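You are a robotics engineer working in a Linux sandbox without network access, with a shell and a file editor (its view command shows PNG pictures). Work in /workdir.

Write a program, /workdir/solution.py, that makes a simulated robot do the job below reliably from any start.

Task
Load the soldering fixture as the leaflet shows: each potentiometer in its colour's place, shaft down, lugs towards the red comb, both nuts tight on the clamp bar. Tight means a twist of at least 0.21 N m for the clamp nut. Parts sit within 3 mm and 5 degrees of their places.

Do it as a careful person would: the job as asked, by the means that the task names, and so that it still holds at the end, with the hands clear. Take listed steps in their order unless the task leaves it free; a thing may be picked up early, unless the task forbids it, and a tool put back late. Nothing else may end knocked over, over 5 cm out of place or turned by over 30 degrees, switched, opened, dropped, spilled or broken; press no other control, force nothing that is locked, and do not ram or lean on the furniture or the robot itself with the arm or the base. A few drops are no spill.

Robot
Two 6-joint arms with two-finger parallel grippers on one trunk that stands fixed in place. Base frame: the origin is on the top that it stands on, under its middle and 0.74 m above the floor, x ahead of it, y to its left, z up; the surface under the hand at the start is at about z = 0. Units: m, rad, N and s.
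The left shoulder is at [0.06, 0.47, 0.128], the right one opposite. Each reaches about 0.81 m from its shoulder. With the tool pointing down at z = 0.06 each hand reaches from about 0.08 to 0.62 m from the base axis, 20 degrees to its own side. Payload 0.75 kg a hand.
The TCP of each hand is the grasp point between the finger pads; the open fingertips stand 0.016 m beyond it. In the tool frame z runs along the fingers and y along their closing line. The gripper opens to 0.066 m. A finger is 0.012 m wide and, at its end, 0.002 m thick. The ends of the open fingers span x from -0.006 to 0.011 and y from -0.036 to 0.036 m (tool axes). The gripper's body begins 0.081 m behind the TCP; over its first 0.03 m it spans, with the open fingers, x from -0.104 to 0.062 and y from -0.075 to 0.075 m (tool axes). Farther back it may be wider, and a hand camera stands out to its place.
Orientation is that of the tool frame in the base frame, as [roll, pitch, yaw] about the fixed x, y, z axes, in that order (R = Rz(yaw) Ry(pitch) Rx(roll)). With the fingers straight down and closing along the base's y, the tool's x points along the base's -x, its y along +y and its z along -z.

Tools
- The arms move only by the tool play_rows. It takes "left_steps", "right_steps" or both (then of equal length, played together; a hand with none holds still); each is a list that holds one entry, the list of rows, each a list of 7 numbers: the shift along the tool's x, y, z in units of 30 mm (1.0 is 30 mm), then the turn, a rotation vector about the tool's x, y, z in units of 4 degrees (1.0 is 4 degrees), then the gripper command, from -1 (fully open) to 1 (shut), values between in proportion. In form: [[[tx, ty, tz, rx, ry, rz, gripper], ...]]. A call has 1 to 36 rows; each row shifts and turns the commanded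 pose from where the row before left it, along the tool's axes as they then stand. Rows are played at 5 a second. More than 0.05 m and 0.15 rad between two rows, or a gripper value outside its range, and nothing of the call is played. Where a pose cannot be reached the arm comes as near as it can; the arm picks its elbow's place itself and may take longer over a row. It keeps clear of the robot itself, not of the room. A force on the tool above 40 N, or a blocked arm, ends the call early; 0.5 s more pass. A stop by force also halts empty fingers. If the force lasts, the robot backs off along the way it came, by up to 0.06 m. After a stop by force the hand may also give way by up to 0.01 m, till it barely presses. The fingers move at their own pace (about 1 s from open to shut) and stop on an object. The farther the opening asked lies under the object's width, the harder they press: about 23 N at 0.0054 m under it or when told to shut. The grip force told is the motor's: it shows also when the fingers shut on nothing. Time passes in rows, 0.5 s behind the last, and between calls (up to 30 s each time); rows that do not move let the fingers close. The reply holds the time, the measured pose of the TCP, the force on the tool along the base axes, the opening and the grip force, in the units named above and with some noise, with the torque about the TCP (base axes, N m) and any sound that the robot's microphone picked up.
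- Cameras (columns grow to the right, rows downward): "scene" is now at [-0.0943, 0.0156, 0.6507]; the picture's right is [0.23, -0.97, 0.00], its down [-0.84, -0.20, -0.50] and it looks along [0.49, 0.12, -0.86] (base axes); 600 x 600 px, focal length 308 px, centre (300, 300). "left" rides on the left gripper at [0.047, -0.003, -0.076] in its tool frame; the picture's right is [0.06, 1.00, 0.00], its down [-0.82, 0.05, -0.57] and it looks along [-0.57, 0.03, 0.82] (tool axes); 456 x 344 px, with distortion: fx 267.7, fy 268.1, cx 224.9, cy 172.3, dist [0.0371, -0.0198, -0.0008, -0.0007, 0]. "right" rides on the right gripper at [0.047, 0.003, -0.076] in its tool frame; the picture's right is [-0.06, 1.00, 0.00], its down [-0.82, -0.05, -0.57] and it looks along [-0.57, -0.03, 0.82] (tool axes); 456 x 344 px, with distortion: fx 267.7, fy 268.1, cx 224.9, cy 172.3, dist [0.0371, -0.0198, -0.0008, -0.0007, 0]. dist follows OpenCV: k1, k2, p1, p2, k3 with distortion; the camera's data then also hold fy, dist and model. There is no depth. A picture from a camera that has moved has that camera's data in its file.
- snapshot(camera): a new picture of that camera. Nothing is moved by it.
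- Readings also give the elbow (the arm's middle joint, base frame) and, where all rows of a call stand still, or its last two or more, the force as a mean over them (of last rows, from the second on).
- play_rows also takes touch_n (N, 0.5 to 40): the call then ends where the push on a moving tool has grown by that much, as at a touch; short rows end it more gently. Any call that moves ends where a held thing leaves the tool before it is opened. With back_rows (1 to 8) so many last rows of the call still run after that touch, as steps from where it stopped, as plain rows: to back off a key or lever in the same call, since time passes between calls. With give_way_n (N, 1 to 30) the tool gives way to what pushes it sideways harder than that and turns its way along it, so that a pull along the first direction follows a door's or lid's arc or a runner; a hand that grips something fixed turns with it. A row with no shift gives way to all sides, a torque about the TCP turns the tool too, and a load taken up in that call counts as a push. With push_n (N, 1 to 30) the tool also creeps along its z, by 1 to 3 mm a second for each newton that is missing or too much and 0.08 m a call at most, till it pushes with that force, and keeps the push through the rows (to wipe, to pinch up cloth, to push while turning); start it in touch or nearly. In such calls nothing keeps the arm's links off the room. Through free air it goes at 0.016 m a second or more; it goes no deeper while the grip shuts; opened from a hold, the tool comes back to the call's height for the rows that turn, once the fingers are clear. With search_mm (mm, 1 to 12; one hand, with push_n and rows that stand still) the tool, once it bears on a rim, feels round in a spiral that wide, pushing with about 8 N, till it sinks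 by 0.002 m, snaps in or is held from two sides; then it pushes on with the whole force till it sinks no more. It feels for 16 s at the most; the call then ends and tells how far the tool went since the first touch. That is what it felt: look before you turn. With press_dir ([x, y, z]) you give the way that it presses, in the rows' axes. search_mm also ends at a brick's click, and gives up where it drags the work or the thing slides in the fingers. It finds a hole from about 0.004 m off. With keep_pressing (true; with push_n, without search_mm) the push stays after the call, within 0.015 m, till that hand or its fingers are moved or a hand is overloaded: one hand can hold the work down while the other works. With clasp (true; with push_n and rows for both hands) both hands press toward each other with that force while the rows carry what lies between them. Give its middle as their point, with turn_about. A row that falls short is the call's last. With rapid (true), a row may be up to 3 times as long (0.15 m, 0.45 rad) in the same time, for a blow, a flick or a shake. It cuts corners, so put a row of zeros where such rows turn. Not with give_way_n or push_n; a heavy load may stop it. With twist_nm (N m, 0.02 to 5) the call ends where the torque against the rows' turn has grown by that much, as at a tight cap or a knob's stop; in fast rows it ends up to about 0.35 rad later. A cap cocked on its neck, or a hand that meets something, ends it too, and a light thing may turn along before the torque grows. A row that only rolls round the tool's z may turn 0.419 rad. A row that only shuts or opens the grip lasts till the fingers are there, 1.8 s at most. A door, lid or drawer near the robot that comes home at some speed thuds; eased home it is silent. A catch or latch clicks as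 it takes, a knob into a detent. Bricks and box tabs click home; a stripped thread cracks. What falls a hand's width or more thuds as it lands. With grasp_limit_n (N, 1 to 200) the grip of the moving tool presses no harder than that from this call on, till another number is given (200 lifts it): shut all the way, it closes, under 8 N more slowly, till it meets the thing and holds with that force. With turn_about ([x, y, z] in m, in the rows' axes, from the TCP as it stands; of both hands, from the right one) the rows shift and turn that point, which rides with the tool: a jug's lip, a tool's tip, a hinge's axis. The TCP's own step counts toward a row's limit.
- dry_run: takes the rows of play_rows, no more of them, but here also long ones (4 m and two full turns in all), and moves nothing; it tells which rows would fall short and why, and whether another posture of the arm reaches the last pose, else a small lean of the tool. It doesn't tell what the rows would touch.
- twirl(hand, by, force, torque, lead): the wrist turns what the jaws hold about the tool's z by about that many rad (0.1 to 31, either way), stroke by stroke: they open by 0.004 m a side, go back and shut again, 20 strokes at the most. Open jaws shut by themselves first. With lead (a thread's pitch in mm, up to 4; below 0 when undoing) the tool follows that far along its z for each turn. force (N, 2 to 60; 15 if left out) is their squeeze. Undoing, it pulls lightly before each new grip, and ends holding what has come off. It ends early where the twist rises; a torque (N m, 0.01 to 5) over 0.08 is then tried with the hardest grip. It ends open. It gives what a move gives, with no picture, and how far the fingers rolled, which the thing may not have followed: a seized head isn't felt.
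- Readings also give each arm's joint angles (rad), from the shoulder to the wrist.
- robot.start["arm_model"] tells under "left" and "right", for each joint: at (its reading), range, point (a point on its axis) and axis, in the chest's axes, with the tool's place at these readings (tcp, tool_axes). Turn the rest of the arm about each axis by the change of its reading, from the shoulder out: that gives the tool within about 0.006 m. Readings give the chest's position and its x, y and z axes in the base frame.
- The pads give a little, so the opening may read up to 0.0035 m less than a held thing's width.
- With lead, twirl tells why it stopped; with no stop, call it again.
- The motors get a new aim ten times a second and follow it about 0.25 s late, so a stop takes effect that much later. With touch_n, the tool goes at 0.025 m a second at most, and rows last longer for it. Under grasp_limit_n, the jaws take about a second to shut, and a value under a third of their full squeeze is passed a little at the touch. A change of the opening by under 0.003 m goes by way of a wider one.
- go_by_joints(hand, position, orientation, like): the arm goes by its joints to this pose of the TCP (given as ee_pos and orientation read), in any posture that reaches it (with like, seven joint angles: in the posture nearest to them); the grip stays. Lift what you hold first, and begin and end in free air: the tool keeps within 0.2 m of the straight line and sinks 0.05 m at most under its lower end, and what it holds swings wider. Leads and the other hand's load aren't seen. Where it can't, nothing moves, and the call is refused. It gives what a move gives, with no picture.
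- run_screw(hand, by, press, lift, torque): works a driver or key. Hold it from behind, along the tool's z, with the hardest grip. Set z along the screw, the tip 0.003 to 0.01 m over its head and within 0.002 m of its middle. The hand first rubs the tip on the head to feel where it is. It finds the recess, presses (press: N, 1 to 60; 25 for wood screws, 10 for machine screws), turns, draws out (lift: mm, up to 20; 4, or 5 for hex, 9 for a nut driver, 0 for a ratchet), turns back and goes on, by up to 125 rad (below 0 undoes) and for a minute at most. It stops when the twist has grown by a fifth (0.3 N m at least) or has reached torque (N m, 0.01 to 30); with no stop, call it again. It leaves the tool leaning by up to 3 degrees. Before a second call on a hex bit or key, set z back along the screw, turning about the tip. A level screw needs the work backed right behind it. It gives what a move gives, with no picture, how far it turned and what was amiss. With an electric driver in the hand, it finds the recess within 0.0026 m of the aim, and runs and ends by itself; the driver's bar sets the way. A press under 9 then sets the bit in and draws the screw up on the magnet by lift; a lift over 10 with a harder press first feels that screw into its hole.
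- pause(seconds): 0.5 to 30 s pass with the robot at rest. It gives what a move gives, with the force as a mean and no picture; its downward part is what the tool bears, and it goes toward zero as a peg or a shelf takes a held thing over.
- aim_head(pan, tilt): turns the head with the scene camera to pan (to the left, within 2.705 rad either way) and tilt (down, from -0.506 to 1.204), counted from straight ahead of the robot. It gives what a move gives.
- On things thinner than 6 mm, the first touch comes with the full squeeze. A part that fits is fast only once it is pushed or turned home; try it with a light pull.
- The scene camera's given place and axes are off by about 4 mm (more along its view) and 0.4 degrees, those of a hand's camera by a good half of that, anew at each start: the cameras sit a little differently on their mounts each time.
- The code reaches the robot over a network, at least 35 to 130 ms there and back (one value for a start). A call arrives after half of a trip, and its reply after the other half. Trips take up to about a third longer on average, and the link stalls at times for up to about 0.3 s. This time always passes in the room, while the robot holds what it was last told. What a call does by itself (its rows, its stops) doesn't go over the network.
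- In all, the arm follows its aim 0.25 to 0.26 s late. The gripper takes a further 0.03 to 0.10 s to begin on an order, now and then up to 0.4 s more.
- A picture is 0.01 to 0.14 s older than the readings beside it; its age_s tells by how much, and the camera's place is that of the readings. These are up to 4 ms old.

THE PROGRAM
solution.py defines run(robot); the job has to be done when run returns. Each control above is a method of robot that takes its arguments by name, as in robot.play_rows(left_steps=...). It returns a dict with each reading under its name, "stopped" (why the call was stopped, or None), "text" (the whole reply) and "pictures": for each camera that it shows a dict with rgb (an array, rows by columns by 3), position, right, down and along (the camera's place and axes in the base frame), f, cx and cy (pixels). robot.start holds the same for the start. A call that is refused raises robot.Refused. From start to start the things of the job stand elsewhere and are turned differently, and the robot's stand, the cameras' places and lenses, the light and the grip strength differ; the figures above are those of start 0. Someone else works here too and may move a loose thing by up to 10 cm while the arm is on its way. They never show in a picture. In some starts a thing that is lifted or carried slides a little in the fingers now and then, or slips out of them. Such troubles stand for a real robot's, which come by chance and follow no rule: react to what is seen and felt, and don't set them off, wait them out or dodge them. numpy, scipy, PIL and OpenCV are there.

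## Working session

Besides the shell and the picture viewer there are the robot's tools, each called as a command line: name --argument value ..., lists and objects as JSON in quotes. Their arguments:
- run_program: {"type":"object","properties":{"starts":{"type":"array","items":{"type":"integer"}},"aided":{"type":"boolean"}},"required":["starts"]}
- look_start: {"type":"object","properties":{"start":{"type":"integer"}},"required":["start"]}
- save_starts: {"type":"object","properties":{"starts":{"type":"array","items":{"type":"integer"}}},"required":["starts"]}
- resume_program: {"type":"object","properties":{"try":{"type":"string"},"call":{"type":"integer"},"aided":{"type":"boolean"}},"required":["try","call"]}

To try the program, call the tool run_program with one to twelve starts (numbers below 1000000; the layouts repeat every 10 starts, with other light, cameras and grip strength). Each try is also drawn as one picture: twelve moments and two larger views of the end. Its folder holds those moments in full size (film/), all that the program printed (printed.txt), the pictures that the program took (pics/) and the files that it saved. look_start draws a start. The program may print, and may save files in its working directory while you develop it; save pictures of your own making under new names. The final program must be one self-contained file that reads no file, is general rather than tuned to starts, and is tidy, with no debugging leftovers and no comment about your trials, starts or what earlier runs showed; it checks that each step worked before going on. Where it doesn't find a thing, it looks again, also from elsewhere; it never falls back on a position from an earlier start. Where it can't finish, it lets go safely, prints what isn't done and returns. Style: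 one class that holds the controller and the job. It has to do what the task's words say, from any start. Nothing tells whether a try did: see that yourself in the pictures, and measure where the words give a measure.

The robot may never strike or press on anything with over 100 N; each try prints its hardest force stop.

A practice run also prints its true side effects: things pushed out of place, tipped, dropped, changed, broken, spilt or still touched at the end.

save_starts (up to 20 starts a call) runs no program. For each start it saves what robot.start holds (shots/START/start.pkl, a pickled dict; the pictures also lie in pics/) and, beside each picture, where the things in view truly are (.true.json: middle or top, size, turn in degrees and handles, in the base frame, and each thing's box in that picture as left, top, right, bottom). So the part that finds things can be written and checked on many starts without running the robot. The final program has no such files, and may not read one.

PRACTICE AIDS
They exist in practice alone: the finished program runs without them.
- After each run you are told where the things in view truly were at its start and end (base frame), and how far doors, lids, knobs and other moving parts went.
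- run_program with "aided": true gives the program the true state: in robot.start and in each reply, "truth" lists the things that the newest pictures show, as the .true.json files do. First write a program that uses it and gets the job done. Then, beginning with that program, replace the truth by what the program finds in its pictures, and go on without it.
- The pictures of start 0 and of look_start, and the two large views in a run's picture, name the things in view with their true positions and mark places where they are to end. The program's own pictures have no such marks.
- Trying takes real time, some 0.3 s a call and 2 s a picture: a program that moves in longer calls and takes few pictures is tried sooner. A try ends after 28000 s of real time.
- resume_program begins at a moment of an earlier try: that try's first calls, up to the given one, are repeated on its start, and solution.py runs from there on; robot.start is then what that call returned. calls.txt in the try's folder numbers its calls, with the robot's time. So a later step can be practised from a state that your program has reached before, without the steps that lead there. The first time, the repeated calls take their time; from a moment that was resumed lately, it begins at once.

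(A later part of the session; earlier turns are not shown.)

```bash
cd /workdir && cat src/25_find.py src/30_motion.py
```

```text
    # ------------------------------------------------------------------ finding things

    def on_bench(self, points, margin=0.0):
        x, y = apply(inverse(self.pose("plate")), points).T[:2] / MM
        return (BENCH_X[0] + margin < x) & (x < BENCH_X[1] - margin) & (BENCH_Y[0] + margin < y) & (y < BENCH_Y[1] - margin)

    def plan_view(self, view, height, skip):
        """The picture laid on a level plane in cells of 2 mm: colours, which cells show, and where they are."""
        x, y = np.meshgrid(np.arange(-0.12, 0.7, 2 * MM), np.arange(-0.42, 0.68, 2 * MM))
        cells = np.stack([x, y, np.full_like(x, height)], axis=-1)
        pixels = np.float32(self.pixels(view, apply(inverse(self.eye(view)), cells)))
        shown = cv2.remap(self.uncovered(view, skip), pixels, None, cv2.INTER_NEAREST) > 0
        if "plate" in self.things:
            shown &= self.on_bench(cells.reshape(-1, 3), -30).reshape(x.shape)
        return cv2.remap(view.rgb, pixels, None, cv2.INTER_LINEAR), shown, cells

    def pattern(self, kind, rgb, table):
        """Spots on a block (x and y in mm, weight) and a field over the plan view on which they add up where it lies."""
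        if kind == "nest":
            dark = tone_of(rgb, "dark")
            spots = [(x, 0, 1 / 14) for x in (-STUD_X, *PLACES_X[:-1], STUD_X)]
            spots += [(x + s * 8.8, -11.5, 1 / 45) for x in PLACES_X for s in ENDS]
            return np.array(spots), np.clip(5 * (cv2.GaussianBlur(dark, (0, 0), 0.8) - cv2.GaussianBlur(dark, (0, 0), 2.5)), -0.5, 1)
        low, high = self.shapes[kind].boxes[0] / MM
        x, y = np.meshgrid(np.arange(low[0] - 13, high[0] + 14, 2), np.arange(low[1] - 13, high[1] + 14, 2))
        outside = np.maximum.reduce([low[0] - x, x - high[0], low[1] - y, y - high[1]])
        weights = (outside < 0) / np.sum(outside < 0) - (outside > 4) / np.sum(outside > 4)
        tone = {"plate": "dark", "rack": "wood", "comb": "red", "clamp": "orange"}[kind]
        field = 1.3 * (tone_of(rgb, tone) - tone_of(table, tone))
        if kind == "clamp":
            field -= 2 * np.maximum(tone_of(rgb, "red") - 0.6, 0)
        if kind == "comb":
            field -= np.maximum(tone_of(rgb, "green") + 0.6, 0)
        return np.column_stack([x.ravel(), y.ravel(), weights.ravel()]), np.clip(field, 0, 1)

    def best_pattern(self, view, kind, yaws, favoured=None):
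        """The score and level pose at which a block's pattern fits best; a favoured place wins a tie."""
        height = self.shapes[kind].boxes[0, 1, 2] * (1 if kind == "nest" else 0.8)
        rgb, shown, cells = self.plan_view(view, height, [kind, *self.named("nut", *COLOURS)])
        spots, field = self.pattern(kind, rgb, np.median(rgb[shown], axis=0))
        bonus = 0 if favoured is None else 0.04 * (np.linalg.norm(cells[..., :2] - favoured[:2], axis=2) < 4 * MM)
        best = (-np.inf, None)
        for yaw in yaws:
            kernel = np.zeros((221, 221), np.float32)
            column, row = (apply(spin(z=yaw), spots * (0.5, 0.5, 0))[:, :2] + 110).round().astype(int).T
            np.add.at(kernel, (row, column), spots[:, 2])
            scores = cv2.filter2D(np.float32(field * shown), -1, kernel, borderType=cv2.BORDER_CONSTANT) + bonus
            _, score, _, (column, row) = cv2.minMaxLoc(scores)
            if score > best[0]:
                best = (score, frame((*cells[row, column, :2], 0), (0, 0, yaw)))
        return best

    def find_block(self, view, kind):
        """Looks for the plate, the rack or a bar anywhere in the picture and notes it if its outline fits there."""
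        yaws = {"plate": np.arange(-130, -50, 2), "nest": np.arange(0, 360, 1.5)}.get(kind, np.arange(-90, 90, 2.5))
        score, pose = self.best_pattern(view, kind, yaws * DEG)
        self.put(kind, kind, pose, [4, 4, 0.05, 0.05, 0.05, 1.2])
        if score < 0.25 or self.fit([view], [kind], [kind]).get(kind, 0) < self.MATCH:
            self.forget(kind)
        return kind in self.things

    def find_leaflet(self, view):
        """The leaflet leans behind the plate; its outline tells just where."""
        self.put("leaflet", "leaflet", self.pose("plate") @ frame((0, 0.175, 0), (-30 * DEG, 0, 0)), [14, 14, 2, 0.5, 0.3, 2])
        before = self.state.copy(), self.covariance.copy()
        seen = self.fit([view], ["leaflet"], ["leaflet"]).get("leaflet", 0) >= self.MATCH
        pose = self.pose("leaflet") @ shift(y=0 if seen else -0.015)
        self.state, self.covariance = before
        self.put("leaflet", "leaflet", pose, [0] * 6)

    def new_name(self, kind):
        self.count += 1
        return f"{kind} {self.count}"

    def colour_spots(self, view, colour):
        """Pixels of the patches of this colour that have a potentiometer's size and lie on the bench."""
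        strength = tone_of(view.rgb, colour)
        mask = np.uint8(strength > 0.26)
        clear = self.uncovered(view, [name for name in self.things if name != "leaflet"])
        _, labels, stats, centres = cv2.connectedComponentsWithStats(cv2.morphologyEx(mask, cv2.MORPH_CLOSE, np.ones((2, 2))))
        points = self.on_level(view, centres, 0.02)
        depth = apply(inverse(self.eye(view)), points)[:, 2]
        sizes = stats[:, 4] / (0.016 * view.focal[0] / depth) ** 2
        for label in np.flatnonzero(sizes[1:] > 8) + 1:
            cv2.fillConvexPoly(clear, cv2.convexHull(cv2.findNonZero(np.uint8(labels == label))), 0)
        return [centres[k] for k in range(1, len(centres))
                if 0.25 < sizes[k] < 4.5 and strength[labels == k].max() > 0.38 and stats[k, 4] >= 5 and clear[labels == k].mean() > 0.8
                and self.on_bench(points[k]) and (view.camera == "scene" or depth[k] < 0.45)]

    def pot_pixel(self, view, name):
        """Where a potentiometer's body should show, and its size there."""
        point = apply(inverse(self.eye(view)) @ self.pose(name), (0, 0, 0.026))
        return self.pixels(view, point), 0.016 * view.focal[0] / max(point[2], 0.02)

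    def spot_pots(self, view):
        """Notes the potentiometers that are new in this picture and forgets the loose ones that have gone."""
        for colour in COLOURS:
            spots = self.colour_spots(view, colour)
            strength = tone_of(view.rgb, colour)
            for name in self.named(colour):
                thing, (pixel, size) = self.things[name], self.pot_pixel(view, name)
                reach = size * (0.75 if thing.examined else 1.5)
                near = [k for k, spot in enumerate(spots) if np.linalg.norm(spot - pixel) < reach]
                if near:
                    spots.pop(min(near, key=lambda k: np.linalg.norm(spots[k] - pixel)))
                elif not thing.hand and not thing.seated and size > 5 and self.shows(view, name, pixel, 1.5 * size):
                    if cv2.getRectSubPix(strength, (int(size),) * 2, tuple(pixel)).max() < 0.3:
                        self.forget(name)
            for point in self.on_level(view, spots, 0.02) if spots else ():
                self.put(self.new_name(colour), colour, shift(*point[:2]), [6, 6, 6, 1, 1, 1])

    def shows(self, view, name, pixel, radius):
        """Whether nothing else known covers the picture round this pixel."""
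        free = np.float32(self.uncovered(view, [name, "plate"]))
        inside = np.all((pixel > radius) & (pixel < np.subtract(free.shape[::-1], radius)))
        return inside and cv2.getRectSubPix(free, (int(radius) + 1,) * 2, tuple(pixel)).min() > 0.5

    def spot_nuts(self, view):
        """Notes the dark discs of a nut's size that are new in this picture."""
        rgb, shown, cells = self.plan_view(view, 0.011, self.named(*COLOURS))
        light = np.where(shown, rgb.max(axis=2), np.median(rgb[shown]))
        radius = np.hypot(*np.meshgrid(*[np.arange(-26, 27, 2)] * 2))
        inner, ring = radius < 12.5, np.abs(radius - 22) < 3.5
        score = cv2.filter2D(np.log(light + 8), -1, ring / ring.sum() - inner / inner.sum(), borderType=cv2.BORDER_REPLICATE)
        score = np.pad(score[13:-13, 13:-13], 13)
        while score.max() > 0.35:
            row, column = np.unravel_index(score.argmax(), score.shape)
            cv2.circle(score, (int(column), int(row)), 12, 0, -1)
            patch = light[row - 13:row + 14, column - 13:column + 14]
            if np.percentile(patch[inner], 88) < 0.68 * np.percentile(patch[ring], 30) and self.on_bench(cells[row, column]):
                name = self.new_name("nut")
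                self.put(name, "nut", shift(*cells[row, column, :2]), [3, 3, 0.05, 0.05, 0.05, 0.05])
                if self.fit([view], [name], [name]).get(name, 0) < self.MATCH:
                    self.forget(name)

    def pot_evidence(self, view, name):
        """For each pixel, how much it speaks for body, disc, lug board and bare metal."""
        rgb = view.rgb
        coloured = np.clip(8 * (tone_of(rgb, self.things[name].kind) - 0.33), -2, 2)
        light = np.log(rgb.mean(axis=2) + 8)
        size = int(self.pot_pixel(view, name)[1])
        around = np.log(cv2.medianBlur(np.uint8(rgb.mean(axis=2).clip(0, 255)), 2 * size + 1) + 8.0)
        brown = np.minimum(tone_of(rgb, "red"), tone_of(rgb, "wood"))
        board = np.clip(12 * (brown - 0.07), -1.2, 3) * np.clip((110 - rgb[..., 1]) / 30, -0.3, 1) ** (brown > 0.07)
        metal = np.clip(8 * cv2.GaussianBlur(np.abs(light - around), (0, 0), size / 25) - 0.5, -0.5, 0.7)
        metal = np.where(np.ptp(rgb, axis=2) > 0.22 * rgb.max(axis=2), -0.5, metal)
        pale = np.clip(5 * (light - np.log(100)), -1.5, 0.7) - np.maximum(coloured, 0)
        fields = np.stack([coloured, pale, board, metal]) * self.uncovered(view, [name, "plate", "rack", *self.named(*COLOURS)])
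        return np.pad(fields, ((0, 0), (1, 1), (1, 1)))

    def pot_scores(self, view, evidence, turns, centres):
        """How well each guess at a potentiometer's turn and body centre explains the picture."""
        eye, surface = self.eye(view), self.surface
        origin = np.einsum("hji,hj->hi", turns, eye[:3, 3] - centres)
        sight = origin[:, None] - surface.points
        facing = np.maximum(np.einsum("hpi,pi->hp", unit(sight), surface.normals), 0)
        half = np.array([7.7, 7.7, 5.7]) * MM
        low, high = (-half - surface.points) / (sight + 1e-9), (half - surface.points) / (sight + 1e-9)
        enter, leave = np.minimum(low, high).max(axis=2), np.maximum(low, high).min(axis=2)
        points = (surface.points @ turns.transpose(0, 2, 1) + centres[:, None] - eye[:3, 3]) @ eye[:3, :3]
        column, row = np.clip(self.pixels(view, points).round() + 1, 0, np.subtract(evidence.shape[:0:-1], 1)).astype(int).T
        weights = facing * ((enter > leave) | (leave < 0)) * surface.areas / points[..., 2] ** 2
        return np.sum(weights * evidence[surface.looks, row.T, column.T], axis=1) * view.focal[0] ** 2

    def identify(self, views, name):
        """Finds how a potentiometer stands or lies, from close pictures. True if one pose fits them."""
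        view, colour = views[-1], self.things[name].kind
        pixel, size = self.pot_pixel(view, name)
        spots = [spot for spot in self.colour_spots(view, colour) if np.linalg.norm(spot - pixel) < 1.6 * size]
        if not spots:
            return False
        pixel = min(spots, key=lambda spot: np.linalg.norm(spot - pixel))
        rests = [(spin(), 26), (spin(x=np.pi), 6), (spin(x=-np.pi / 2), 8), (spin(y=np.pi / 2), 8), (spin(y=-np.pi / 2), 8),
                 (spin(x=125 * DEG), 13), (spin(x=45 * DEG), 17)]
        evidence = [self.pot_evidence(each, name) for each in views]

        def scores(turns, centres):
            return sum(self.pot_scores(*pair, turns, centres) for pair in zip(views, evidence)) / size ** 2

        ray = unit(self.on_level(view, pixel, 0)[0] - self.eye(view)[:3, 3])
        found = []
        for rest, height in rests:
            yaws = np.arange(0, 360, 10) * DEG
            turns = np.tile([(spin(z=yaw) @ rest)[:3, :3] for yaw in yaws], (3, 1, 1))
            centres = np.repeat([self.on_level(view, pixel, (height + up) * MM)[0] for up in (0, 12, 26)], len(yaws), axis=0)
            for width in (1, 0.7, 0.45, 0.3):
                best = np.argsort(-scores(turns, centres))[:8]
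                turns, centres = np.repeat(turns[best], 12, axis=0), np.repeat(centres[best], 12, axis=0)
                noise = self.random.normal(size=(len(turns), 7)) * width * (np.arange(len(turns)) % 12 > 0)[:, None]
                turns = Rotation.from_rotvec(noise[:, :3] * 7 * DEG).as_matrix() @ turns
                centres = centres + noise[:, 3:6] * 0.8 * MM + noise[:, 6:] * ray * 5 * MM
            score = scores(turns, centres)
            best = np.argmax(score)
            pose = frame(centres[best], Rotation.from_matrix(turns[best]).as_rotvec()) @ shift(z=-0.026)
            lowest = apply(pose, self.shapes[colour].cloud)[:, 2].min()
            found.append((score[best] - 0.02 * min(abs(lowest) / MM, 10), pose))
        found.sort(key=lambda pair: -pair[0])
        self.ranking = found
        return self.settle_pot(views, name, found[0][1])

    def settle_pot(self, views, name, guess):
        """Sharpens a potentiometer's pose, and sets it square if it rests flat on the table."""
        colour = self.things[name].kind
        self.put(name, colour, guess, [0] * 6)
        self.loosen(name, in_units([3, 3, 3, 5, 5, 5]), shift(z=0.026))
        before = self.state.copy(), self.covariance.copy()
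        if self.fit(views, [name]).get(name, 0) >= self.MATCH:
            pose = self.pose(name)
            axis = np.argmax(np.abs(pose[2, :3]))
            up = pose[:3, axis] * np.sign(pose[2, axis])
            centre = apply(pose, (0, 0, 0.026))
            square = shift(*centre) @ frame(turn=np.cross(up, (0, 0, 1))) @ shift(*-centre) @ pose
            lowest = apply(square, self.shapes[colour].cloud)[:, 2].min()
            apart = distance(shift(z=-lowest) @ square, self.shapes[colour], merged(self.bodies([*SIDE, name])))
            if up[2] < np.cos(9 * DEG) or abs(lowest) > 6 * MM or apart < 1.5 * MM:
                self.things[name].examined = True
                return True
            self.state, self.covariance = before
            level = np.arange(3) != axis
            self.put(name, colour, shift(z=-lowest) @ square, np.r_[np.where(level, 2, 0.1), np.where(level, 0.2, 3)])
            self.things[name].examined = self.fit(views, [name]).get(name, 0) >= self.MATCH
        if not self.things[name].examined:
            self.put(name, colour, shift(*apply(guess, (0, 0, 0.026))[:2]), [6, 6, 6, 1, 1, 1])
        return self.things[name].examined

    # ------------------------------------------------------------------ moving

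    def note(self, reply):
        """Takes in a reply's readings; the fine TCP position sharpens the coarsely rounded angles."""
        for hand, arm in self.arms.items():
            q = arm.signs * np.array(reply[hand + "_joint angles"])[arm.joints]
            read, tcp, twists = self.read_pose(reply, hand), self.links(hand, q)[-1], self.joint_twists(hand, q)
            rows = np.vstack([12 * (twists[:3] + np.cross(twists[3:].T, tcp[:3, 3]).T), twists[3:], np.eye(6)])
            misses = np.r_[12 * (read - tcp)[:3, 3], turn_of(read @ inverse(tcp)), np.zeros(6)]
            arm.q = q + np.linalg.lstsq(rows, misses, rcond=None)[0]
            arm.opening = reply[hand + "_opening"]
        return reply

    def play(self, hand, aims):
        """Commands these joint angles, one set a row; a row that would be too long is split."""
        arm = self.arms[hand]
        rows, ends = [], []
        for aim in aims:
            start = ends[-1] if ends else arm.aim
            step = inverse(self.links(hand, start)[-1]) @ self.links(hand, aim)[-1]
            parts = int(max(np.linalg.norm(step[:3, 3]) / 0.046, np.linalg.norm(turn_of(step)) / 0.14)) + 1
            for part in range(1, parts + 1):
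                before = ends[-1] if ends else arm.aim
                ends.append(start + (aim - start) * part / parts)
                step = inverse(self.links(hand, before)[-1]) @ self.links(hand, ends[-1])[-1]
                rows.append([*(step[:3, 3] / 0.03).tolist(), *(turn_of(step) / (4 * DEG)).tolist(), arm.grip])
        for first in range(0, len(rows), 36):
            reply = self.note(self.robot.play_rows(**{hand + "_steps": [rows[first:first + 36]]}))
            arm.aim = ends[first:first + 36][-1]
            if reply["stopped"]:
                arm.aim, arm.aim_known = arm.q.copy(), False
                raise RuntimeError(f"the {hand} arm stopped: {reply['stopped']}")

    def regain_aim(self, hand):
        """Gives the arm an aim that is known exactly, about where it is; for free air."""
        arm = self.arms[hand]
        arm.aim = arm.q - (self.lag(hand, arm.q, True) + self.lag(hand, arm.q, False)) / 2
        pose = self.links(hand, arm.aim)[-1]
        readings = np.zeros(7)
        readings[arm.joints] = arm.signs * arm.aim
        self.note(self.robot.go_by_joints(hand=hand, position=pose[:3, 3].tolist(), like=readings.tolist(),
                                          orientation=Rotation.from_matrix(pose[:3, :3]).as_euler("xyz").tolist()))
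        arm.aim_known = True

    def lag(self, hand, q, rising):
        """How far each joint comes to rest off its aim, by the way that it came; the shoulder's grows with its load."""
        _, shoulder, elbow, _, wrist, tcp = self.links(hand, np.r_[0, q[1:]])
        lever = np.dot((0.3, 0.45, 0.25), [link[0, 3] - shoulder[0, 3] for link in (elbow, wrist, tcp)])
        falling = self.FALLING_LAG + (0, 0.115 * max(lever, 0.08), 0, 0, 0, 0)
        learnt = self.arms[hand].learnt
        return np.where(rising, self.RISING_LAG + learnt[1], falling + learnt[0])

    def slack(self, hand):
        """How far each joint's aim has to go before the joint turns back."""
        return np.maximum(self.lag(hand, self.arms[hand].q, False) - self.lag(hand, self.arms[hand].q, True), 2e-3)

    def glide(self, hand, path, touching=False):
        """Drives the joints along a path of one set of angles a row, and learns their lag unless they may touch."""
        arm = self.arms[hand]
        q, aim, rising, slack = arm.q, arm.aim, arm.rising, self.slack(hand)
        aims, moved, reversed_once = [], np.zeros(6, bool), np.zeros(6, bool)
        for goal in path:
            moving = np.abs(goal - q) > np.where((goal > q) == rising, 1e-4, 0.05 * slack)
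            turning = moving & ((goal > q) != rising)
            rising = rising ^ turning
            if turning.any():
                aim = np.where(turning, q - self.lag(hand, q, rising), aim)
                aims.append(aim)
            q = np.where(moving, goal, q)
            aim = np.where(moving, q - self.lag(hand, q, rising), aim)
            aims.append(aim)
            moved, reversed_once = moved | moving, reversed_once | turning
        arm.rising = rising
        self.play(hand, aims)
        if not touching:
            surprise = np.clip(moved * (arm.q - arm.aim - self.lag(hand, arm.q, rising)), -0.02, 0.02)
            shared = np.where(reversed_once, 0.3, 0.7)
            arm.learnt = arm.learnt + surprise * np.array([np.where(rising, shared, 1), np.where(rising, 1, shared)])

    def line(self, hand, pose, pace=0.012, touching=False):
        """Moves the tool straight to a pose nearby."""
        start = self.tool(hand)
        step, turn = (pose - start)[:3, 3], turn_of(inverse(start) @ pose)
        rows = max(np.linalg.norm(step), 0.15 * np.linalg.norm(turn)) / pace
        path = [self.joints_for(hand, shift(*share * step) @ start @ frame(turn=share * turn)) for share in ramp(rows)]
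        if any(q is None for q in path):
            raise RuntimeError(f"the {hand} hand cannot reach along a line")
        self.glide(hand, path, touching)

    def grip(self, hand, opening):
        """Opens the fingers so far, or shuts them for an opening of zero."""
        arm = self.arms[hand]
        arm.grip = 1 - 2 * opening / FULL_OPENING
        self.play(hand, [arm.aim])

    def rates(self, hand, key):
        """How each joint moves a frame that rides on the tool, in that frame's axes."""
        to_key = inverse(self.tool(hand) @ key) @ self.footing(hand)
        return adjoint(to_key) @ self.joint_twists(hand, self.arms[hand].q + self.value(hand)[:6])

    def correction(self, hand, key, goal, tolerance, spare=()):
        """Joint steps that bring a frame on the tool to a goal. A joint stays if moving it would blur more than
        it mends, as after a turn back; the spare joints count as exact."""
        arm, slack, scale = self.arms[hand], self.slack(hand), in_units(tolerance)
        rows = self.rates(hand, key) / scale[:, None]
        wanted = twist_of(inverse(self.tool(hand) @ key) @ goal) / scale
        options = []
        for used in map(np.array, product(*[(True,) if joint in spare else (False, True) for joint in range(6)])):
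            step = np.zeros(6)
            step[used] = np.linalg.lstsq(rows[:, used], wanted, rcond=None)[0]
            used[list(spare)] = False
            blur = used * np.where((step > 0) == arm.rising, 3e-4, 0.1 * slack)
            options.append((np.sum((wanted - rows @ step) ** 2) + np.sum((rows * blur) ** 2) + used.any(), step))
        return min(options, key=lambda option: option[0])[1]

    def settle(self, hand, key, goal, tolerance):
        """Nudges the joints till a frame on the tool is about at a goal."""
        for _ in range(4):
            step = self.correction(hand, key, goal, tolerance)
            if not step.any():
                break
            self.glide(hand, [self.arms[hand].q + step])
```

```bash
cd /workdir && cat src/35_plan.py src/40_look.py src/60_job.py
```

```text
    # ------------------------------------------------------------------ keeping clear

    def reach(self, hand, pose):
        """Joint angles for this tool pose, or None if there are none that work well."""
        q = self.joints_for(hand, pose)
        return q if q is not None and np.all((self.POSTURES[:, 0] < q) & (q < self.POSTURES[:, 1])) else None

    def load_of(self, hand):
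        return next((name for name, thing in self.things.items() if thing.hand == hand), None)

    def room(self, hand, skip=()):
        """What this arm must not meet: the walls alone, and everything."""
        bench = self.pose("plate") if "plate" in self.things else shift(z=-2)
        walls = [(bench, self.WALLS_BULK)]
        return merged(walls), merged(walls + [(bench, self.CLUTTER_BULK)] + self.bodies([hand, self.load_of(hand), *skip]))

    def gaps(self, hand, q, room, opening, load=None):
        """How clear the arm's links and the hand with its load are of the room, and how high the hand is."""
        upper_arm, forearm, gripper = self.arm_bodies(hand, q, opening)
        carried = [gripper] + ([(gripper[0] @ self.local_pose(load), self.shapes[self.things[load].kind])] if load else [])
        return np.array([min(distance(*upper_arm, room[0]), distance(*forearm, room[1])),
                         min(distance(*body, room[1]) for body in carried),
                         min(apply(pose, body.cloud)[:, 2].min() for pose, body in carried)])

    def rows_between(self, hand, start, goal):
        """How many rows a move by the joints takes."""
        step = inverse(self.links(hand, start)[-1]) @ self.links(hand, goal)[-1]
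        return max(np.linalg.norm(step[:3, 3]) / 0.04, np.linalg.norm(turn_of(step)) / 0.125, np.abs(goal - start).max() / 0.135)

    def waypoints(self, hand, start, goal):
        """Places to pass through: above both ends, farther in and out, and in the open between them."""
        found = []
        for q, out, up in product((start, goal), (0, 0.05, 0.12, -0.06, -0.14), (0.025, 0.07, 0.15)):
            found.append(self.reach(hand, shift(out * np.cos(q[0]), out * np.sin(q[0]), up) @ self.tool(hand, q)))
        for share, radius, height in product((0, 0.5, 1), (0.3, 0.42), (0.15, 0.27)):
            base = start[0] + share * (goal[0] - start[0])
            place = (*self.arms[hand].shoulder[:2] + radius * np.array([np.cos(base), np.sin(base)]), height)
            if (q := self.reach(hand, tool_down(place, base))) is not None:
                found += [np.r_[q[:5], roll] for roll in {0: [start[5]], 1: [goal[5]]}.get(share, [start[5], goal[5]])]
        return [q for q in found if q is not None]

    def route(self, hand, goal, opening, margin):
        """The quickest chain of joint moves to a goal that keeps a margin (less near its ends), or None."""
        start, room, load = self.arms[hand].q, self.room(hand), self.load_of(hand)
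        ends = [(self.tool(hand, q)[:3, 3], self.gaps(hand, q, room, opening, load)) for q in (start, goal)]

        def clear(q):
            place = self.tool(hand, q)[:3, 3]
            need = np.min([gaps - MM + 12 * margin * np.linalg.norm(place - end) * np.array([0.3, 1, 3]) for end, gaps in ends]
                          + [(margin, margin, 0.036 + margin)], axis=0)
            return np.all(self.gaps(hand, q, room, opening, load) >= need)

        def passable(a, b):
            count = int(self.rows_between(hand, a, b) * 2.5) + 3
            shares = sorted((np.arange(count) + 0.5) / count, key=lambda share: share * count * 0.618 % 1)
            return all(clear(a + (b - a) * share) for share in [0.03, 0.97, *shares])

        if passable(start, goal):
            return [start, goal]
        nodes = [start, goal, *filter(clear, self.waypoints(hand, start, goal))]
        costs = np.array([[self.rows_between(hand, a, b) + 3 for b in nodes] for a in nodes])
        costs[0, 1], passed = np.inf, set()
        while (before := dijkstra(costs, indices=0, return_predecessors=True)[1])[1] >= 0:
            chain = [1]
            while chain[0]:
                chain.insert(0, before[chain[0]])
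            for edge in set(zip(chain, chain[1:])) - passed:
                if not passable(nodes[edge[0]], nodes[edge[1]]):
                    costs[edge] = costs[edge[::-1]] = np.inf
                    break
                passed.add(edge)
            else:
                return [nodes[index] for index in chain]
        return None

    def travel(self, hand, pose, opening=None):
        """Brings the tool to a pose by a clear way; an empty hand may change its opening meanwhile."""
        arm = self.arms[hand]
        if not arm.aim_known:
            self.regain_aim(hand)
        goal = self.joints_for(hand, pose)
        widest = max(arm.opening, opening or 0)
        chains = (self.route(hand, goal, widest, margin) for margin in (0.018, 0.009, 0.004) if goal is not None)
        if not (chain := next(filter(None, chains), None)):
            raise RuntimeError(f"the {hand} arm has no clear way")
        if opening:
            arm.grip = 1 - 2 * opening / FULL_OPENING
        self.glide(hand, [a + (b - a) * share for a, b in zip(chain, chain[1:])
                          for share in ramp(max(self.rows_between(hand, a, b), 1.1))])
        if opening and abs(arm.opening - opening) > 1.5 * MM:
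            self.grip(hand, opening)

    def park(self, hand):
        """Takes an arm to its side, out of the other's way and the head's view."""
        pose = tool_down((0.33, 0.42 * SIDE[hand], 0.28), 0)
        if np.abs(twist_of(inverse(self.tool(hand)) @ pose) / in_units([40, 40, 40, 20, 20, 20])).max() > 1:
            self.travel(hand, pose)

    # ------------------------------------------------------------------ looking

    def view(self, camera):
        return self.make_view(camera, self.robot.snapshot(camera=camera)["pictures"][camera])

    def look(self, views, name=None):
        """Fits everything known to these pictures, with a wider search for one thing."""
        names = [each for each, thing in self.things.items()
                 if thing.kind != "leaflet" and (thing.examined or thing.kind not in COLOURS)]
        large = [each for each in self.named("plate", "rack", *BARS) if each != name and not self.things[each].hand]
        return self.fit(views, names, large, [name] if name else [])

    def face(self, hand, point, span, headings=range(0, 360, 30), leans=(0, 15, -15, 30, -30, 45), skip=()):
        """Brings a hand's camera to see a point from a distance, in the open part of its picture."""
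        sight = self.mount(hand)[:3, 3] + span * np.array([-np.sin(17 * DEG), 0, np.cos(17 * DEG)])
        options, room = [], self.room(hand)
        for heading, lean, farther in product(headings, leans, (0, 0.035, 0.08)):
            pose = tool_down(point, heading * DEG, lean * DEG) @ shift(*-sight * (1 + farther / span))
            if (q := self.reach(hand, pose)) is not None:
                cost = self.rows_between(hand, self.arms[hand].q, q) + abs(lean - leans[0]) / 2 + farther / 0.003
                options.append((cost, q, pose))
        for _, q, pose in sorted(options, key=lambda option: option[0]):
            if np.all(self.gaps(hand, q, room, FULL_OPENING) > (0.012, 0.02, 0.05)) and not self.hidden(
                    (pose @ self.mount(hand))[:3, 3], np.array([point]), [hand, *skip])[0]:
                return self.travel(hand, pose, FULL_OPENING)
        raise RuntimeError(f"the {hand} camera has no clear view")

    def calibrate(self, hand):
        """Looks at the bench in several postures, so that the arm's errors become known."""
        plate = self.pose("plate")
        if hand == "left":
            plans = [((-170, -25), 0.3, 0, 0), ((-160, -25), 0.22, -90, 15), ((-160, -25), 0.19, 60, -15), ((150, -25), 0.2, -60, 20)]
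        else:
            plans = [((230, -50), 0.3, 60, 0), ((170, -30), 0.22, 90, 20), ((270, -60), 0.2, 0, -10), ((250, -90), 0.2, 160, 0)]
        good = 0
        for place, span, heading, lean in plans:
            self.face(hand, apply(plate, np.array([*place, 30]) * MM), span, [heading + turn for turn in (0, 30, -30, 60, -60)],
                      [lean + more for more in (0, 15, -15, 30)], self.named(*COLOURS, "nut"))
            view = self.view(hand)
            large = self.named("plate", "rack", *BARS)
            good += max(self.fit([view], large + self.named("nut"), large).values(), default=0) > 0.7
        if good < 2:
            raise RuntimeError(f"the {hand} camera's pictures do not fit the bench")

    def survey(self):
        """Looks over the bench from the head: notes the parts that are new or have moved, forgets those gone."""
        view = self.view("scene")
        match = self.look([view])
        for kind in BARS:
            if kind not in self.things or not self.things[kind].seated:
                self.find_block(view, kind)
        for name in self.named("nut"):
            if not self.things[name].seated and match.get(name, 0) < 0.7:
                self.forget(name)
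        self.spot_pots(view)
        self.spot_nuts(view)

    def examine(self, name):
        """Finds how a potentiometer stands, from close by, and does the same for its neighbours."""
        centre = apply(self.pose(name), (0, 0, 0.026))
        hand = "left" if np.linalg.norm((centre - self.arms["left"].shoulder)[:2]) < 0.62 else "right"
        self.park(self.other(hand))
        self.things[name].examined = False
        self.face(hand, centre, 0.145, skip=self.named(*COLOURS))
        view = self.view(hand)
        self.look([view])
        self.spot_pots(view)
        for each in self.named(*COLOURS):
            pixel, size = self.pot_pixel(view, each)
            if not self.things[each].examined and (each == name or size > 21 and self.shows(view, each, pixel, 2 * size)):
                self.identify([view], each)
        if name not in self.things or not self.things[name].examined:
            if name in self.things:
                self.forget(name)
            raise RuntimeError("a potentiometer was not where it had been seen")

    # ------------------------------------------------------------------ the job

    @staticmethod
    def steps():
        """The leaflet's steps: the part, what it sits on and how, the height at which it enters, the tool's most lean."""
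        def step(label, kind, base, place, rise, yaws=(0,), lean=30):
            seats = [frame(np.multiply(place, MM), (0, 0, yaw * DEG)) for yaw in yaws]
            return SimpleNamespace(label=label, kind=kind, base=base, seats=seats, rise=rise * MM, lean=lean, part=None)
        clamp_seat = NEST_TOP + POT_TOP - SHAFT
        listed = [step("the nest bar", "nest", "plate", (0, 0, PLATE_TOP), STUD_TOP - PLATE_TOP),
                  step("the comb", "comb", "plate", (0, PIN_Y, PLATE_TOP), PIN_TOP - PLATE_TOP, (0, 180))]
        listed += [step(f"the {colour} potentiometer for place {k + 1}", colour, "nest", (x, 0, NEST_TOP - SHAFT), SHAFT, lean=40)
                   for colour in COLOURS for k, x in enumerate(PLACES_X) if PLACE_COLOURS[k] == colour]
        listed.append(step("the clamp bar", "clamp", "nest", (0, 0, clamp_seat), STUD_TOP - PLATE_TOP - clamp_seat, (0, 180)))
        return listed + [step(f"the {side} nut", "nut", "clamp", (-s * STUD_X, 0, CLAMP_TOP),
                              STUD_TOP - PLATE_TOP - clamp_seat - CLAMP_TOP, range(0, 360, 90), 0) for side, s in SIDE.items()]

    def prepare(self):
        """Finds the fixture and all about it, and calibrates both arms."""
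        start = self.note(self.robot.start)
        for hand in SIDE:
            self.fit_fingers(self.make_view(hand, start["pictures"][hand]))
        view = self.make_view("scene", start["pictures"]["scene"])
        if not self.find_block(view, "plate"):
            raise RuntimeError("the fixture's plate is not in sight")
        self.put("plate", "plate", self.pose("plate"), [0] * 6)
        self.find_leaflet(view)
        self.find_block(view, "rack")
        for hand in ("right", "left"):
            self.park(hand)
        self.survey()
        for hand in ("right", "left"):
            self.calibrate(hand)
            self.park("right")

    def choose(self, kind):
        """The loose part of a kind that is nearest to the left hand."""
        loose = [name for name in self.named(kind) if not self.things[name].seated]
        if not loose:
            raise RuntimeError(f"no loose {kind} part is in sight")
        return min(loose, key=lambda name: np.linalg.norm((self.pose(name) - self.tool("left"))[:2, 3]))

    def load(self, step):
        """Brings a part to its seat, by way of the table if it must be turned over or handed across."""
        name = self.choose(step.kind)
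        for _ in range(5):
            if step.kind in COLOURS and not self.things[name].examined:
                self.examine(name)
            move = self.plan(name, step)
            self.pick(move.hand, name, move.grasp)
            if move.spot is None:
                self.insert(name, step, move.seat)
                if step.kind == "nut":
                    return self.tighten(name, step, move.seat)
                self.release(name, self.pose(step.base) @ move.seat, [0.5, 0.5, 0.5, 0.5, 0.2, 1 if step.kind in COLOURS else 0.2])
                self.things[name].seated, step.part = True, name
                self.look([self.view("left")], name)
                return
            self.put_down(name, move.spot)
        raise RuntimeError(f"{step.label} does not come to hand")
```

```bash
cd /workdir && cat src/50_handle.py dev.py e1.py build.py ed.py
```

```text
    # ------------------------------------------------------------------ choosing how to move a part

    @staticmethod
    def other(hand):
        return "right" if hand == "left" else "left"

    def wide(self, name):
        """The opening with which the fingers pass a part's sides."""
        return (WIDTH[self.things[name].kind] + 11) * MM

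    def holds(self, hand, name, pose, among, room, rise=0.028):
        """The cost of each grasp with which a hand can come down on a part at this pose."""
        found = {}
        for index in among:
            grasp = grasps(self.things[name].kind)[index]
            tool = pose @ grasp.pose
            if lean_of(tool) > 56 * DEG or abs(tool[2, 1]) > 0.6:
                continue
            q, above = self.reach(hand, tool), self.reach(hand, shift(z=rise) @ tool)
            if q is None or above is None:
                continue
            gaps = self.gaps(hand, q, room, self.wide(name))
            if np.all(gaps > (0.005, 0.001, 0.002)):
                gaps = np.minimum(gaps, self.gaps(hand, above, room, self.wide(name)))
                tight = np.maximum(1 - gaps / (0.018, 0.005, 0.003), 0) @ (4, 5, 2)
                stretched = max(0.9 - above[2], 0) * 5
                if np.all(gaps > (0.005, 0.001, 0.002)):
                    found[index] = (lean_of(tool) / 0.4) ** 2 + tight + stretched + 0.1 * abs(q[5]) + grasp.cost
        return found

    def spots(self, name, hand):
        """Free poses on the table that this hand and the left one reach, the better ones first."""
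        kind, cell, corner = self.things[name].kind, 4 * MM, np.array([-0.3, -0.6])
        free = np.ones((320, 300), np.uint8)
        for pose, body in self.bodies([*SIDE, name]) + [(self.pose("plate"), each) for each in (self.WALLS_BULK, self.CLUTTER_BULK)]:
            for low, high in body.boxes[body.boxes[:, 0, 2] < 0.05]:
                cv2.fillConvexPoly(free, cv2.convexHull(np.int32((apply(pose, box(*zip(low, high)))[:, :2] - corner) / cell)), 0)
        room = cv2.distanceTransform(free, cv2.DIST_L2, 5) * cell
        places = np.array([(x, y, 0) for x, y in product(np.arange(0.05, 0.55, 0.012), np.arange(-0.25, 0.5, 0.012))])
        places = places[self.on_bench(places, 40)]
        radii = np.array([np.linalg.norm((places - self.arms[each].shoulder)[:, :2], axis=1) for each in ("left", hand)])
        strain = np.maximum(np.abs(radii - 0.42) - 0.11, 0).sum(axis=0) / 0.03
        options = []
        for rest, yaw in product(rests(kind), np.arange(0, 360, 10 if kind in BARS else 45) * DEG):
            outline = apply(spin(z=yaw) @ rest, self.shapes[kind].cloud[::5])
            column, row = np.int32((places[:, None] + outline)[..., :2] / cell - corner / cell).T
            gap = room[row, column].min(axis=0)
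            cost = np.where(gap > 0.012, strain + np.maximum((0.03 if kind in BARS else 0.06) - gap, 0) / 0.01, np.inf)
            cost += self.random.random(len(cost))
            options += [(cost[k], shift(*places[k]) @ spin(z=yaw) @ rest) for k in np.argsort(cost)[:3] if cost[k] < np.inf]
        return [pose for _, pose in sorted(options, key=lambda option: option[0])]

    def plan(self, name, step):
        """The next move of a part: hand, grasp, and either its seat or a spot on the table from which it gets on."""
        kind = self.things[name].kind
        ways = grasps(kind)
        rooms = {hand: self.room(hand, [name, *SIDE]) for hand in SIDE}
        takes = {hand: self.holds(hand, name, self.pose(name), range(len(ways)), rooms[hand]) for hand in SIDE}
        steep = [k for k, way in enumerate(ways) if lean_of(way.pose) < step.lean * DEG + 0.01]
        seats = [(2 * cost + self.blindness(step, seat @ ways[k].pose), k, seat) for seat in step.seats
                 for k, cost in self.holds("left", name, self.pose(step.base) @ seat, steep, rooms["left"], step.rise + 0.012).items()]
        direct = [(cost + takes["left"][k], k, seat) for cost, k, seat in seats if k in takes["left"]]
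        if direct:
            _, k, seat = min(direct, key=lambda option: option[0])
            return SimpleNamespace(hand="left", grasp=ways[k], seat=seat, spot=None)
        stages = [{k: cost for cost, k, _ in sorted(seats, key=lambda option: -option[0])}]
        if kind in COLOURS:
            stages += [{k: 0 for k, way in enumerate(ways) if lean_of(way.pose) < limit * DEG} for limit in (51, 141)]
        for wanted in stages:
            options = [option for hand in SIDE if takes[hand]
                       for option in islice(self.stopovers(name, hand, takes[hand], wanted, rooms), 10)]
            if options:
                _, hand, k, spot = min(options, key=lambda option: option[0])
                return SimpleNamespace(hand=hand, grasp=ways[k], seat=None, spot=spot)
        raise RuntimeError(f"no hand can bring {step.label} to its place")

    def stopovers(self, name, hand, takes, wanted, rooms):
        """Spots where a hand can leave a part so that the left one gets a wanted grasp: cost, hand, grasp, spot."""
        ways = grasps(self.things[name].kind)
        for rank, spot in enumerate(self.spots(name, hand)):
            onward = [k for k in wanted if lean_of(spot @ ways[k].pose) < 56 * DEG]
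            if onward and (puts := self.holds(hand, name, spot, takes, rooms[hand])):
                if again := self.holds("left", name, spot, onward, rooms["left"]):
                    k = min(puts, key=lambda k: puts[k] + takes[k])
                    yield puts[k] + takes[k] + min(again[j] + wanted[j] for j in again) + 0.03 * rank, hand, k, spot

    @staticmethod
    def blindness(step, tool):
        """A bar is best held with the camera towards its left end, since the other hand watches the right one."""
        return 2.0 * (step.kind in BARS and tool[0, 0] < 0)

    # ------------------------------------------------------------------ taking and leaving a part

    def confirm(self, hand, name, pinch):
        """Checks from just above that a part still lies where it was, and refines that."""
        kind = self.things[name].kind
        self.loosen(name, in_units([0.4, 0.4, 0.2, 0.2, 0.2, 0.3]))
        views = [self.view(camera) for camera in ([hand, "scene"] if kind in BARS else [hand])]
        there = self.look(views, name).get(name, 0) >= 0.62
        if there and kind in BARS:
            pose = self.pose(name)
            there = np.linalg.norm((self.best_pattern(views[1], kind, [yaw_of(pose)], pose[:3, 3])[1] - pose)[:2, 3]) < 0.01
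        if not there:
            self.things[name].examined = False
            raise RuntimeError(f"the {kind} part has been moved")

    def pick(self, hand, name, grasp):
        """Takes a part and lifts it a little."""
        kind, hover = self.things[name].kind, shift(z=0.028)
        self.park(self.other(hand))
        self.travel(hand, hover @ self.pose(name) @ grasp.pose, self.wide(name))
        self.confirm(hand, name, grasp.pinch)
        key, pose = inverse(grasp.pose) @ grasp.pinch, self.pose(name)
        if np.linalg.norm((pose @ grasp.pinch - self.tool(hand) @ key)[:2, 3]) > 2.5 * MM:
            self.line(hand, shift(z=0.024) @ pose @ grasp.pose)
        self.line(hand, shift(z=1 * MM) @ pose @ grasp.pose)
        if (self.tool(hand) @ key - pose @ grasp.pinch)[2, 3] > 5 * MM:
            raise RuntimeError(f"the fingers met something above the {kind} part")
        self.settle(hand, key, pose @ grasp.pinch, [0.5, 0.35, 0.5, 0.7, 0.7, 0.7])
        self.grip(hand, 0)
        if not -4.5 < self.arms[hand].opening / MM - WIDTH[kind] < 1.5:
            raise RuntimeError(f"the fingers did not shut on the {kind} part")
        pinch = inverse(self.tool(hand)) @ pose @ grasp.pinch
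        squared = frame(pinch[:3, 3] * (1, 0, 1), (0, turn_of(pinch)[1], 0))
        self.put(name, kind, squared @ inverse(grasp.pinch), [0] * 6, hand)
        self.things[name].pinch = grasp.pinch
        self.loosen(name, in_units([0.7, 0.25, 0.5, 0.3, 0.8, 0.3]), grasp.pinch)
        self.line(hand, hover @ self.tool(hand))

    def carrying(self, name, pose):
        """The tool pose at which a held part has this pose."""
        return pose @ inverse(self.local_pose(name))

    def check_load(self, name, cameras):
        """Measures a held part, which may have slid in the fingers, and the things about it."""
        thing, views = self.things[name], [self.view(camera) for camera in cameras]
        self.loosen(name, in_units([2 if thing.kind in BARS else 0.25, 0.05, 0.25, 0.05, 0.5, 0.05]), thing.pinch)
        match = self.look(views, name).get(name, 0)
        if match < 0.72:
            self.loosen(name, in_units([5, 0.3, 4, 0.5, 6, 0.5]), thing.pinch)
            match = self.fit(views, [name], [name]).get(name, 0)
        if match < self.MATCH:
            raise RuntimeError(f"the {thing.kind} part has shifted in the fingers")

    def release(self, name, pose, spread):
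        """Lets go of a part that rests at this pose and lifts the hand off it."""
        hand, kind = self.things[name].hand, self.things[name].kind
        self.grip(hand, self.wide(name))
        self.put(name, kind, pose, spread)
        self.things[name].examined = True
        self.line(hand, shift(z=0.028) @ self.tool(hand))

    def put_down(self, name, spot):
        """Sets a held part on the table."""
        hand, kind = self.things[name].hand, self.things[name].kind
        self.travel(hand, self.carrying(name, shift(z=0.03) @ spot))
        self.check_load(name, [hand, "scene"] if kind in BARS else [hand])
        self.line(hand, self.carrying(name, shift(z=4 * MM) @ spot))
        self.settle(hand, self.local_pose(name), shift(z=3 * MM) @ spot, [3, 3, 1, 0.7, 0.7, 0.7])
        self.line(hand, shift(z=-1.2 * MM - (self.pose(name) - spot)[2, 3]) @ self.tool(hand), 0.003, touching=True)
        off = self.pose(name) @ inverse(spot)
        self.release(name, shift(*(self.pose(name) - spot)[:2, 3]) @ spot, [1.5, 1.5, 0.2, 0.2, 0.2, 1])
        self.things[name].examined = False

    # ------------------------------------------------------------------ fitting a part

    def enter(self, name, mouth, tolerance, depth):
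        """Lines a held part up over its opening, then sinks it in by the shoulder alone. Returns how far it went."""
        arm, key = self.arms["left"], self.local_pose(name)
        for tries_left in range(6, -1, -1):
            step = self.correction("left", key, mouth, tolerance, spare=[1])
            sinking = -self.rates("left", key)[2, 1]
            if not tries_left or not np.delete(step, 1).any():
                break
            above = step[1] * sinking - 2.5 * MM
            step[1] = 0 if -1.2 * MM < above < 0 else above / sinking
            self.glide("left", [arm.q + step])
        plunge = np.eye(6)[1] * (step[1] + depth / sinking)
        self.glide("left", [arm.q + share * plunge for share in (0.4, 0.7, 1)], touching=True)
        return (mouth - self.pose(name))[2, 3]

    def insert(self, name, step, seat):
        """Brings a held part over its pins or hole and down onto its seat."""
        cameras, tolerance = ["left"], [0.15, 0.15, 1, 0.6, 0.6, 0.6]

        def at(height):
            return shift(z=height) @ self.pose(step.base) @ seat

        self.travel("left", self.carrying(name, at(step.rise + 0.014)))
        if step.kind in BARS:
            cameras, tolerance = ["left", "right", "scene"], [0.15, 0.15, 1, 0.4, 0.15, 0.06]
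            end = apply(at(step.rise), (STUD_X * MM * seat[0, 0], 0, 0))
            self.face("right", end, 0.17, range(30, 151, 15), (30, 20, 40, 50), [name, "plate", "nest", "comb"])
        for _ in range(4):
            self.check_load(name, cameras)
            self.line("left", self.carrying(name, at(step.rise + 0.005)), 0.005)
            self.check_load(name, cameras)
            if self.enter(name, at(step.rise), tolerance, 0.005) > 0.0028:
                break
            self.line("left", self.carrying(name, at(step.rise + 0.012)), 0.005)
        else:
            raise RuntimeError(f"{step.label} did not go in")
        if step.kind != "nut":
            self.line("left", self.carrying(name, at(-1.5 * MM)), 0.005, touching=True)


# ---------------------------------------------------------------- development only
import pickle, time, os, traceback, functools
np.set_printoptions(precision=2, suppress=True, linewidth=200)
class Recorder:
    def __init__(self, robot, start=None, calls=0):
        self._r = robot; self.log = []; self.start = start or robot.start; self.Refused = robot.Refused; self.calls = calls; self.t = 0; self.last = robot.start
    def __getattr__(self, name):
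        f = getattr(self._r, name)
        def call(**k):
            self.calls += 1
            try: r = f(**k)
            except self.Refused as e:
                self.log.append((name, k, {'refused': str(e)})); print('REFUSED', name, e); raise
            self.t = r.get('t', self.t)
            if 't' in r: self.last = r
            if r.get('stopped') or name == 'twirl' or 'sound' in r.get('text', '') or 'heard' in r.get('text', ''):
                print('   !!', name, [l for l in r['text'].splitlines() if not l.startswith(('left_', 'right_', 'chest', 'head', 'left joints', 'right joints'))])
            self.log.append((name, k, r)); return r
        return call
    def save(self):
        pickle.dump((self.start, self.log), open('log.pkl', 'wb'))
def overlay(L, view, sc=2):
    im = cv2.resize((255*(view.rgb.clip(0,255)/255)**0.7).astype(np.uint8)[...,::-1], None, fx=sc, fy=sc, interpolation=cv2.INTER_CUBIC)
    for e in L.edges:
        if e.view is view:
            for i, p in enumerate(e.pixel):
                ok = e.trust[i] > 0.2 and abs(e.miss[i]) < 1
                cv2.circle(im, tuple(np.int32(((p+.5)*sc-.5)*16).tolist()), 12, (0,255,0) if ok else (0,0,255), -1, cv2.LINE_AA, 4)
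    return im
def mm(T): 
    t = twist_of(T); return ' '.join(f'{v:.2f}' for v in np.r_[t[:3]*1e3, t[3:]/DEG])
class Dev(FixtureLoader):
    fits = 0
    def say(self, *a): print(f'[{self.robot.calls} {self.robot.t:.0f}s]', *a, flush=True)
    def view(self, camera):
        v = super().view(camera); v.call = self.robot.calls; return v
    def fit(self, views, names, *s):
        before = {h: self.tool(h) for h in SIDE}; loc = {n: self.local_pose(n) for n in names if self.things[n].hand}
        m = super().fit(views, names, *s); self.fits += 1
        cams = [v.camera for v in views]
        self.say('  fit', self.fits, cams, {k: round(float(x), 2) for k, x in m.items()},
                 *[f'd{h[0]} {mm(inverse(before[h]) @ self.tool(h))}' for h in SIDE if h in cams],
                 *[f'| in hand {mm(inverse(p) @ self.local_pose(n))}' for n, p in loc.items() if 'finger' not in n])
        for v in views: cv2.imwrite(f'f{self.fits:03d}_{v.camera}.jpg', overlay(self, v), [cv2.IMWRITE_JPEG_QUALITY, 88])
        return m
    def glide(self, hand, path, touching=False):
        super().glide(hand, path, touching)
        self.say('  glide', hand[0], len(path), 'touch' if touching else '', 'dq', (self.arms[hand].q - path[-1])*1e3, 'miss mm', ((self.tool(hand) - self.tool(hand, path[-1]))[:3, 3])*1e3, 'F', self.robot.last[hand + '_wrist_force'])
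    def enter(self, name, mouth, *a):
        self.say('enter from', mm(inverse(mouth) @ self.pose(name)))
        d = super().enter(name, mouth, *a); self.say('entered', round(d*1e3, 2), mm(inverse(mouth) @ self.pose(name))); return d
    def release(self, name, pose, spread):
        self.say('release', name, mm(inverse(pose) @ self.pose(name))); super().release(name, pose, spread)
    def grip(self, hand, opening):
        super().grip(hand, opening); self.say('  grip', hand, opening, self.arms[hand].opening, self.robot.last[hand + '_grip_force'])
    def plan(self, name, step):
        t = time.time(); m = super().plan(name, step)
        self.say('plan', name, mm(self.pose(name)), m.hand, 'grasp', mm(m.grasp.pose), 'seat' if m.spot is None else 'spot ' + mm(m.spot), round(time.time() - t, 1)); return m
    def route(self, hand, goal, opening, margin):
        t = time.time(); r = super().route(hand, goal, opening, margin)
        self.say('  route', hand, margin, r and len(r), self.tool(hand, goal)[:3, 3]*1e3, goal, round(time.time() - t, 1)); return r
    def checkpoint(self, tag):
        d = {k: v for k, v in self.__dict__.items() if k not in ('robot', 'shapes', 'surface', 'edges')}
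        pickle.dump((self.robot.start, self.robot.calls, d), open(f'cp_{self.robot.calls}.pkl', 'wb')); self.say('CHECKPOINT', tag, self.robot.calls)
def revive(robot, path):
    start, calls, d = pickle.load(open(path, 'rb')); R = Recorder(robot, start, calls); L = Dev(R); L.__dict__.update(d); return L
def run(robot):
    L = revive(robot, RESUME) if RESUME else Dev(Recorder(robot))
    try: experiment(L)
    except Exception: print(traceback.format_exc())
    L.robot.save()
RESUME=None
def experiment(L):
    L.prepare();L.todo=L.steps();L.checkpoint('prepared')
    for k,step in enumerate(L.todo[:3]):
        for a in range(2):
            try: L.load(step);break
            except RuntimeError as e:
                L.say('SETBACK',e)
                if 'moved' not in str(e): raise
                for h in SIDE: L.park(h)
                L.survey()
        L.checkpoint(step.label)
import sys,glob
s=''.join(open(f).read() for f in sorted(glob.glob('/workdir/src/[0-9]*.py')))
for f in sys.argv[1:]: s+='\n'+open(f).read()
compile(s,'s','exec');open('/workdir/solution.py','w').write(s)
def sub(f,a,b,n=1):
    f='/workdir/src/'+f if '/' not in f else f
    s=open(f).read();assert a in s,(f,a);open(f,'w').write(s.replace(a,b) if n==0 else s.replace(a,b,n))
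```

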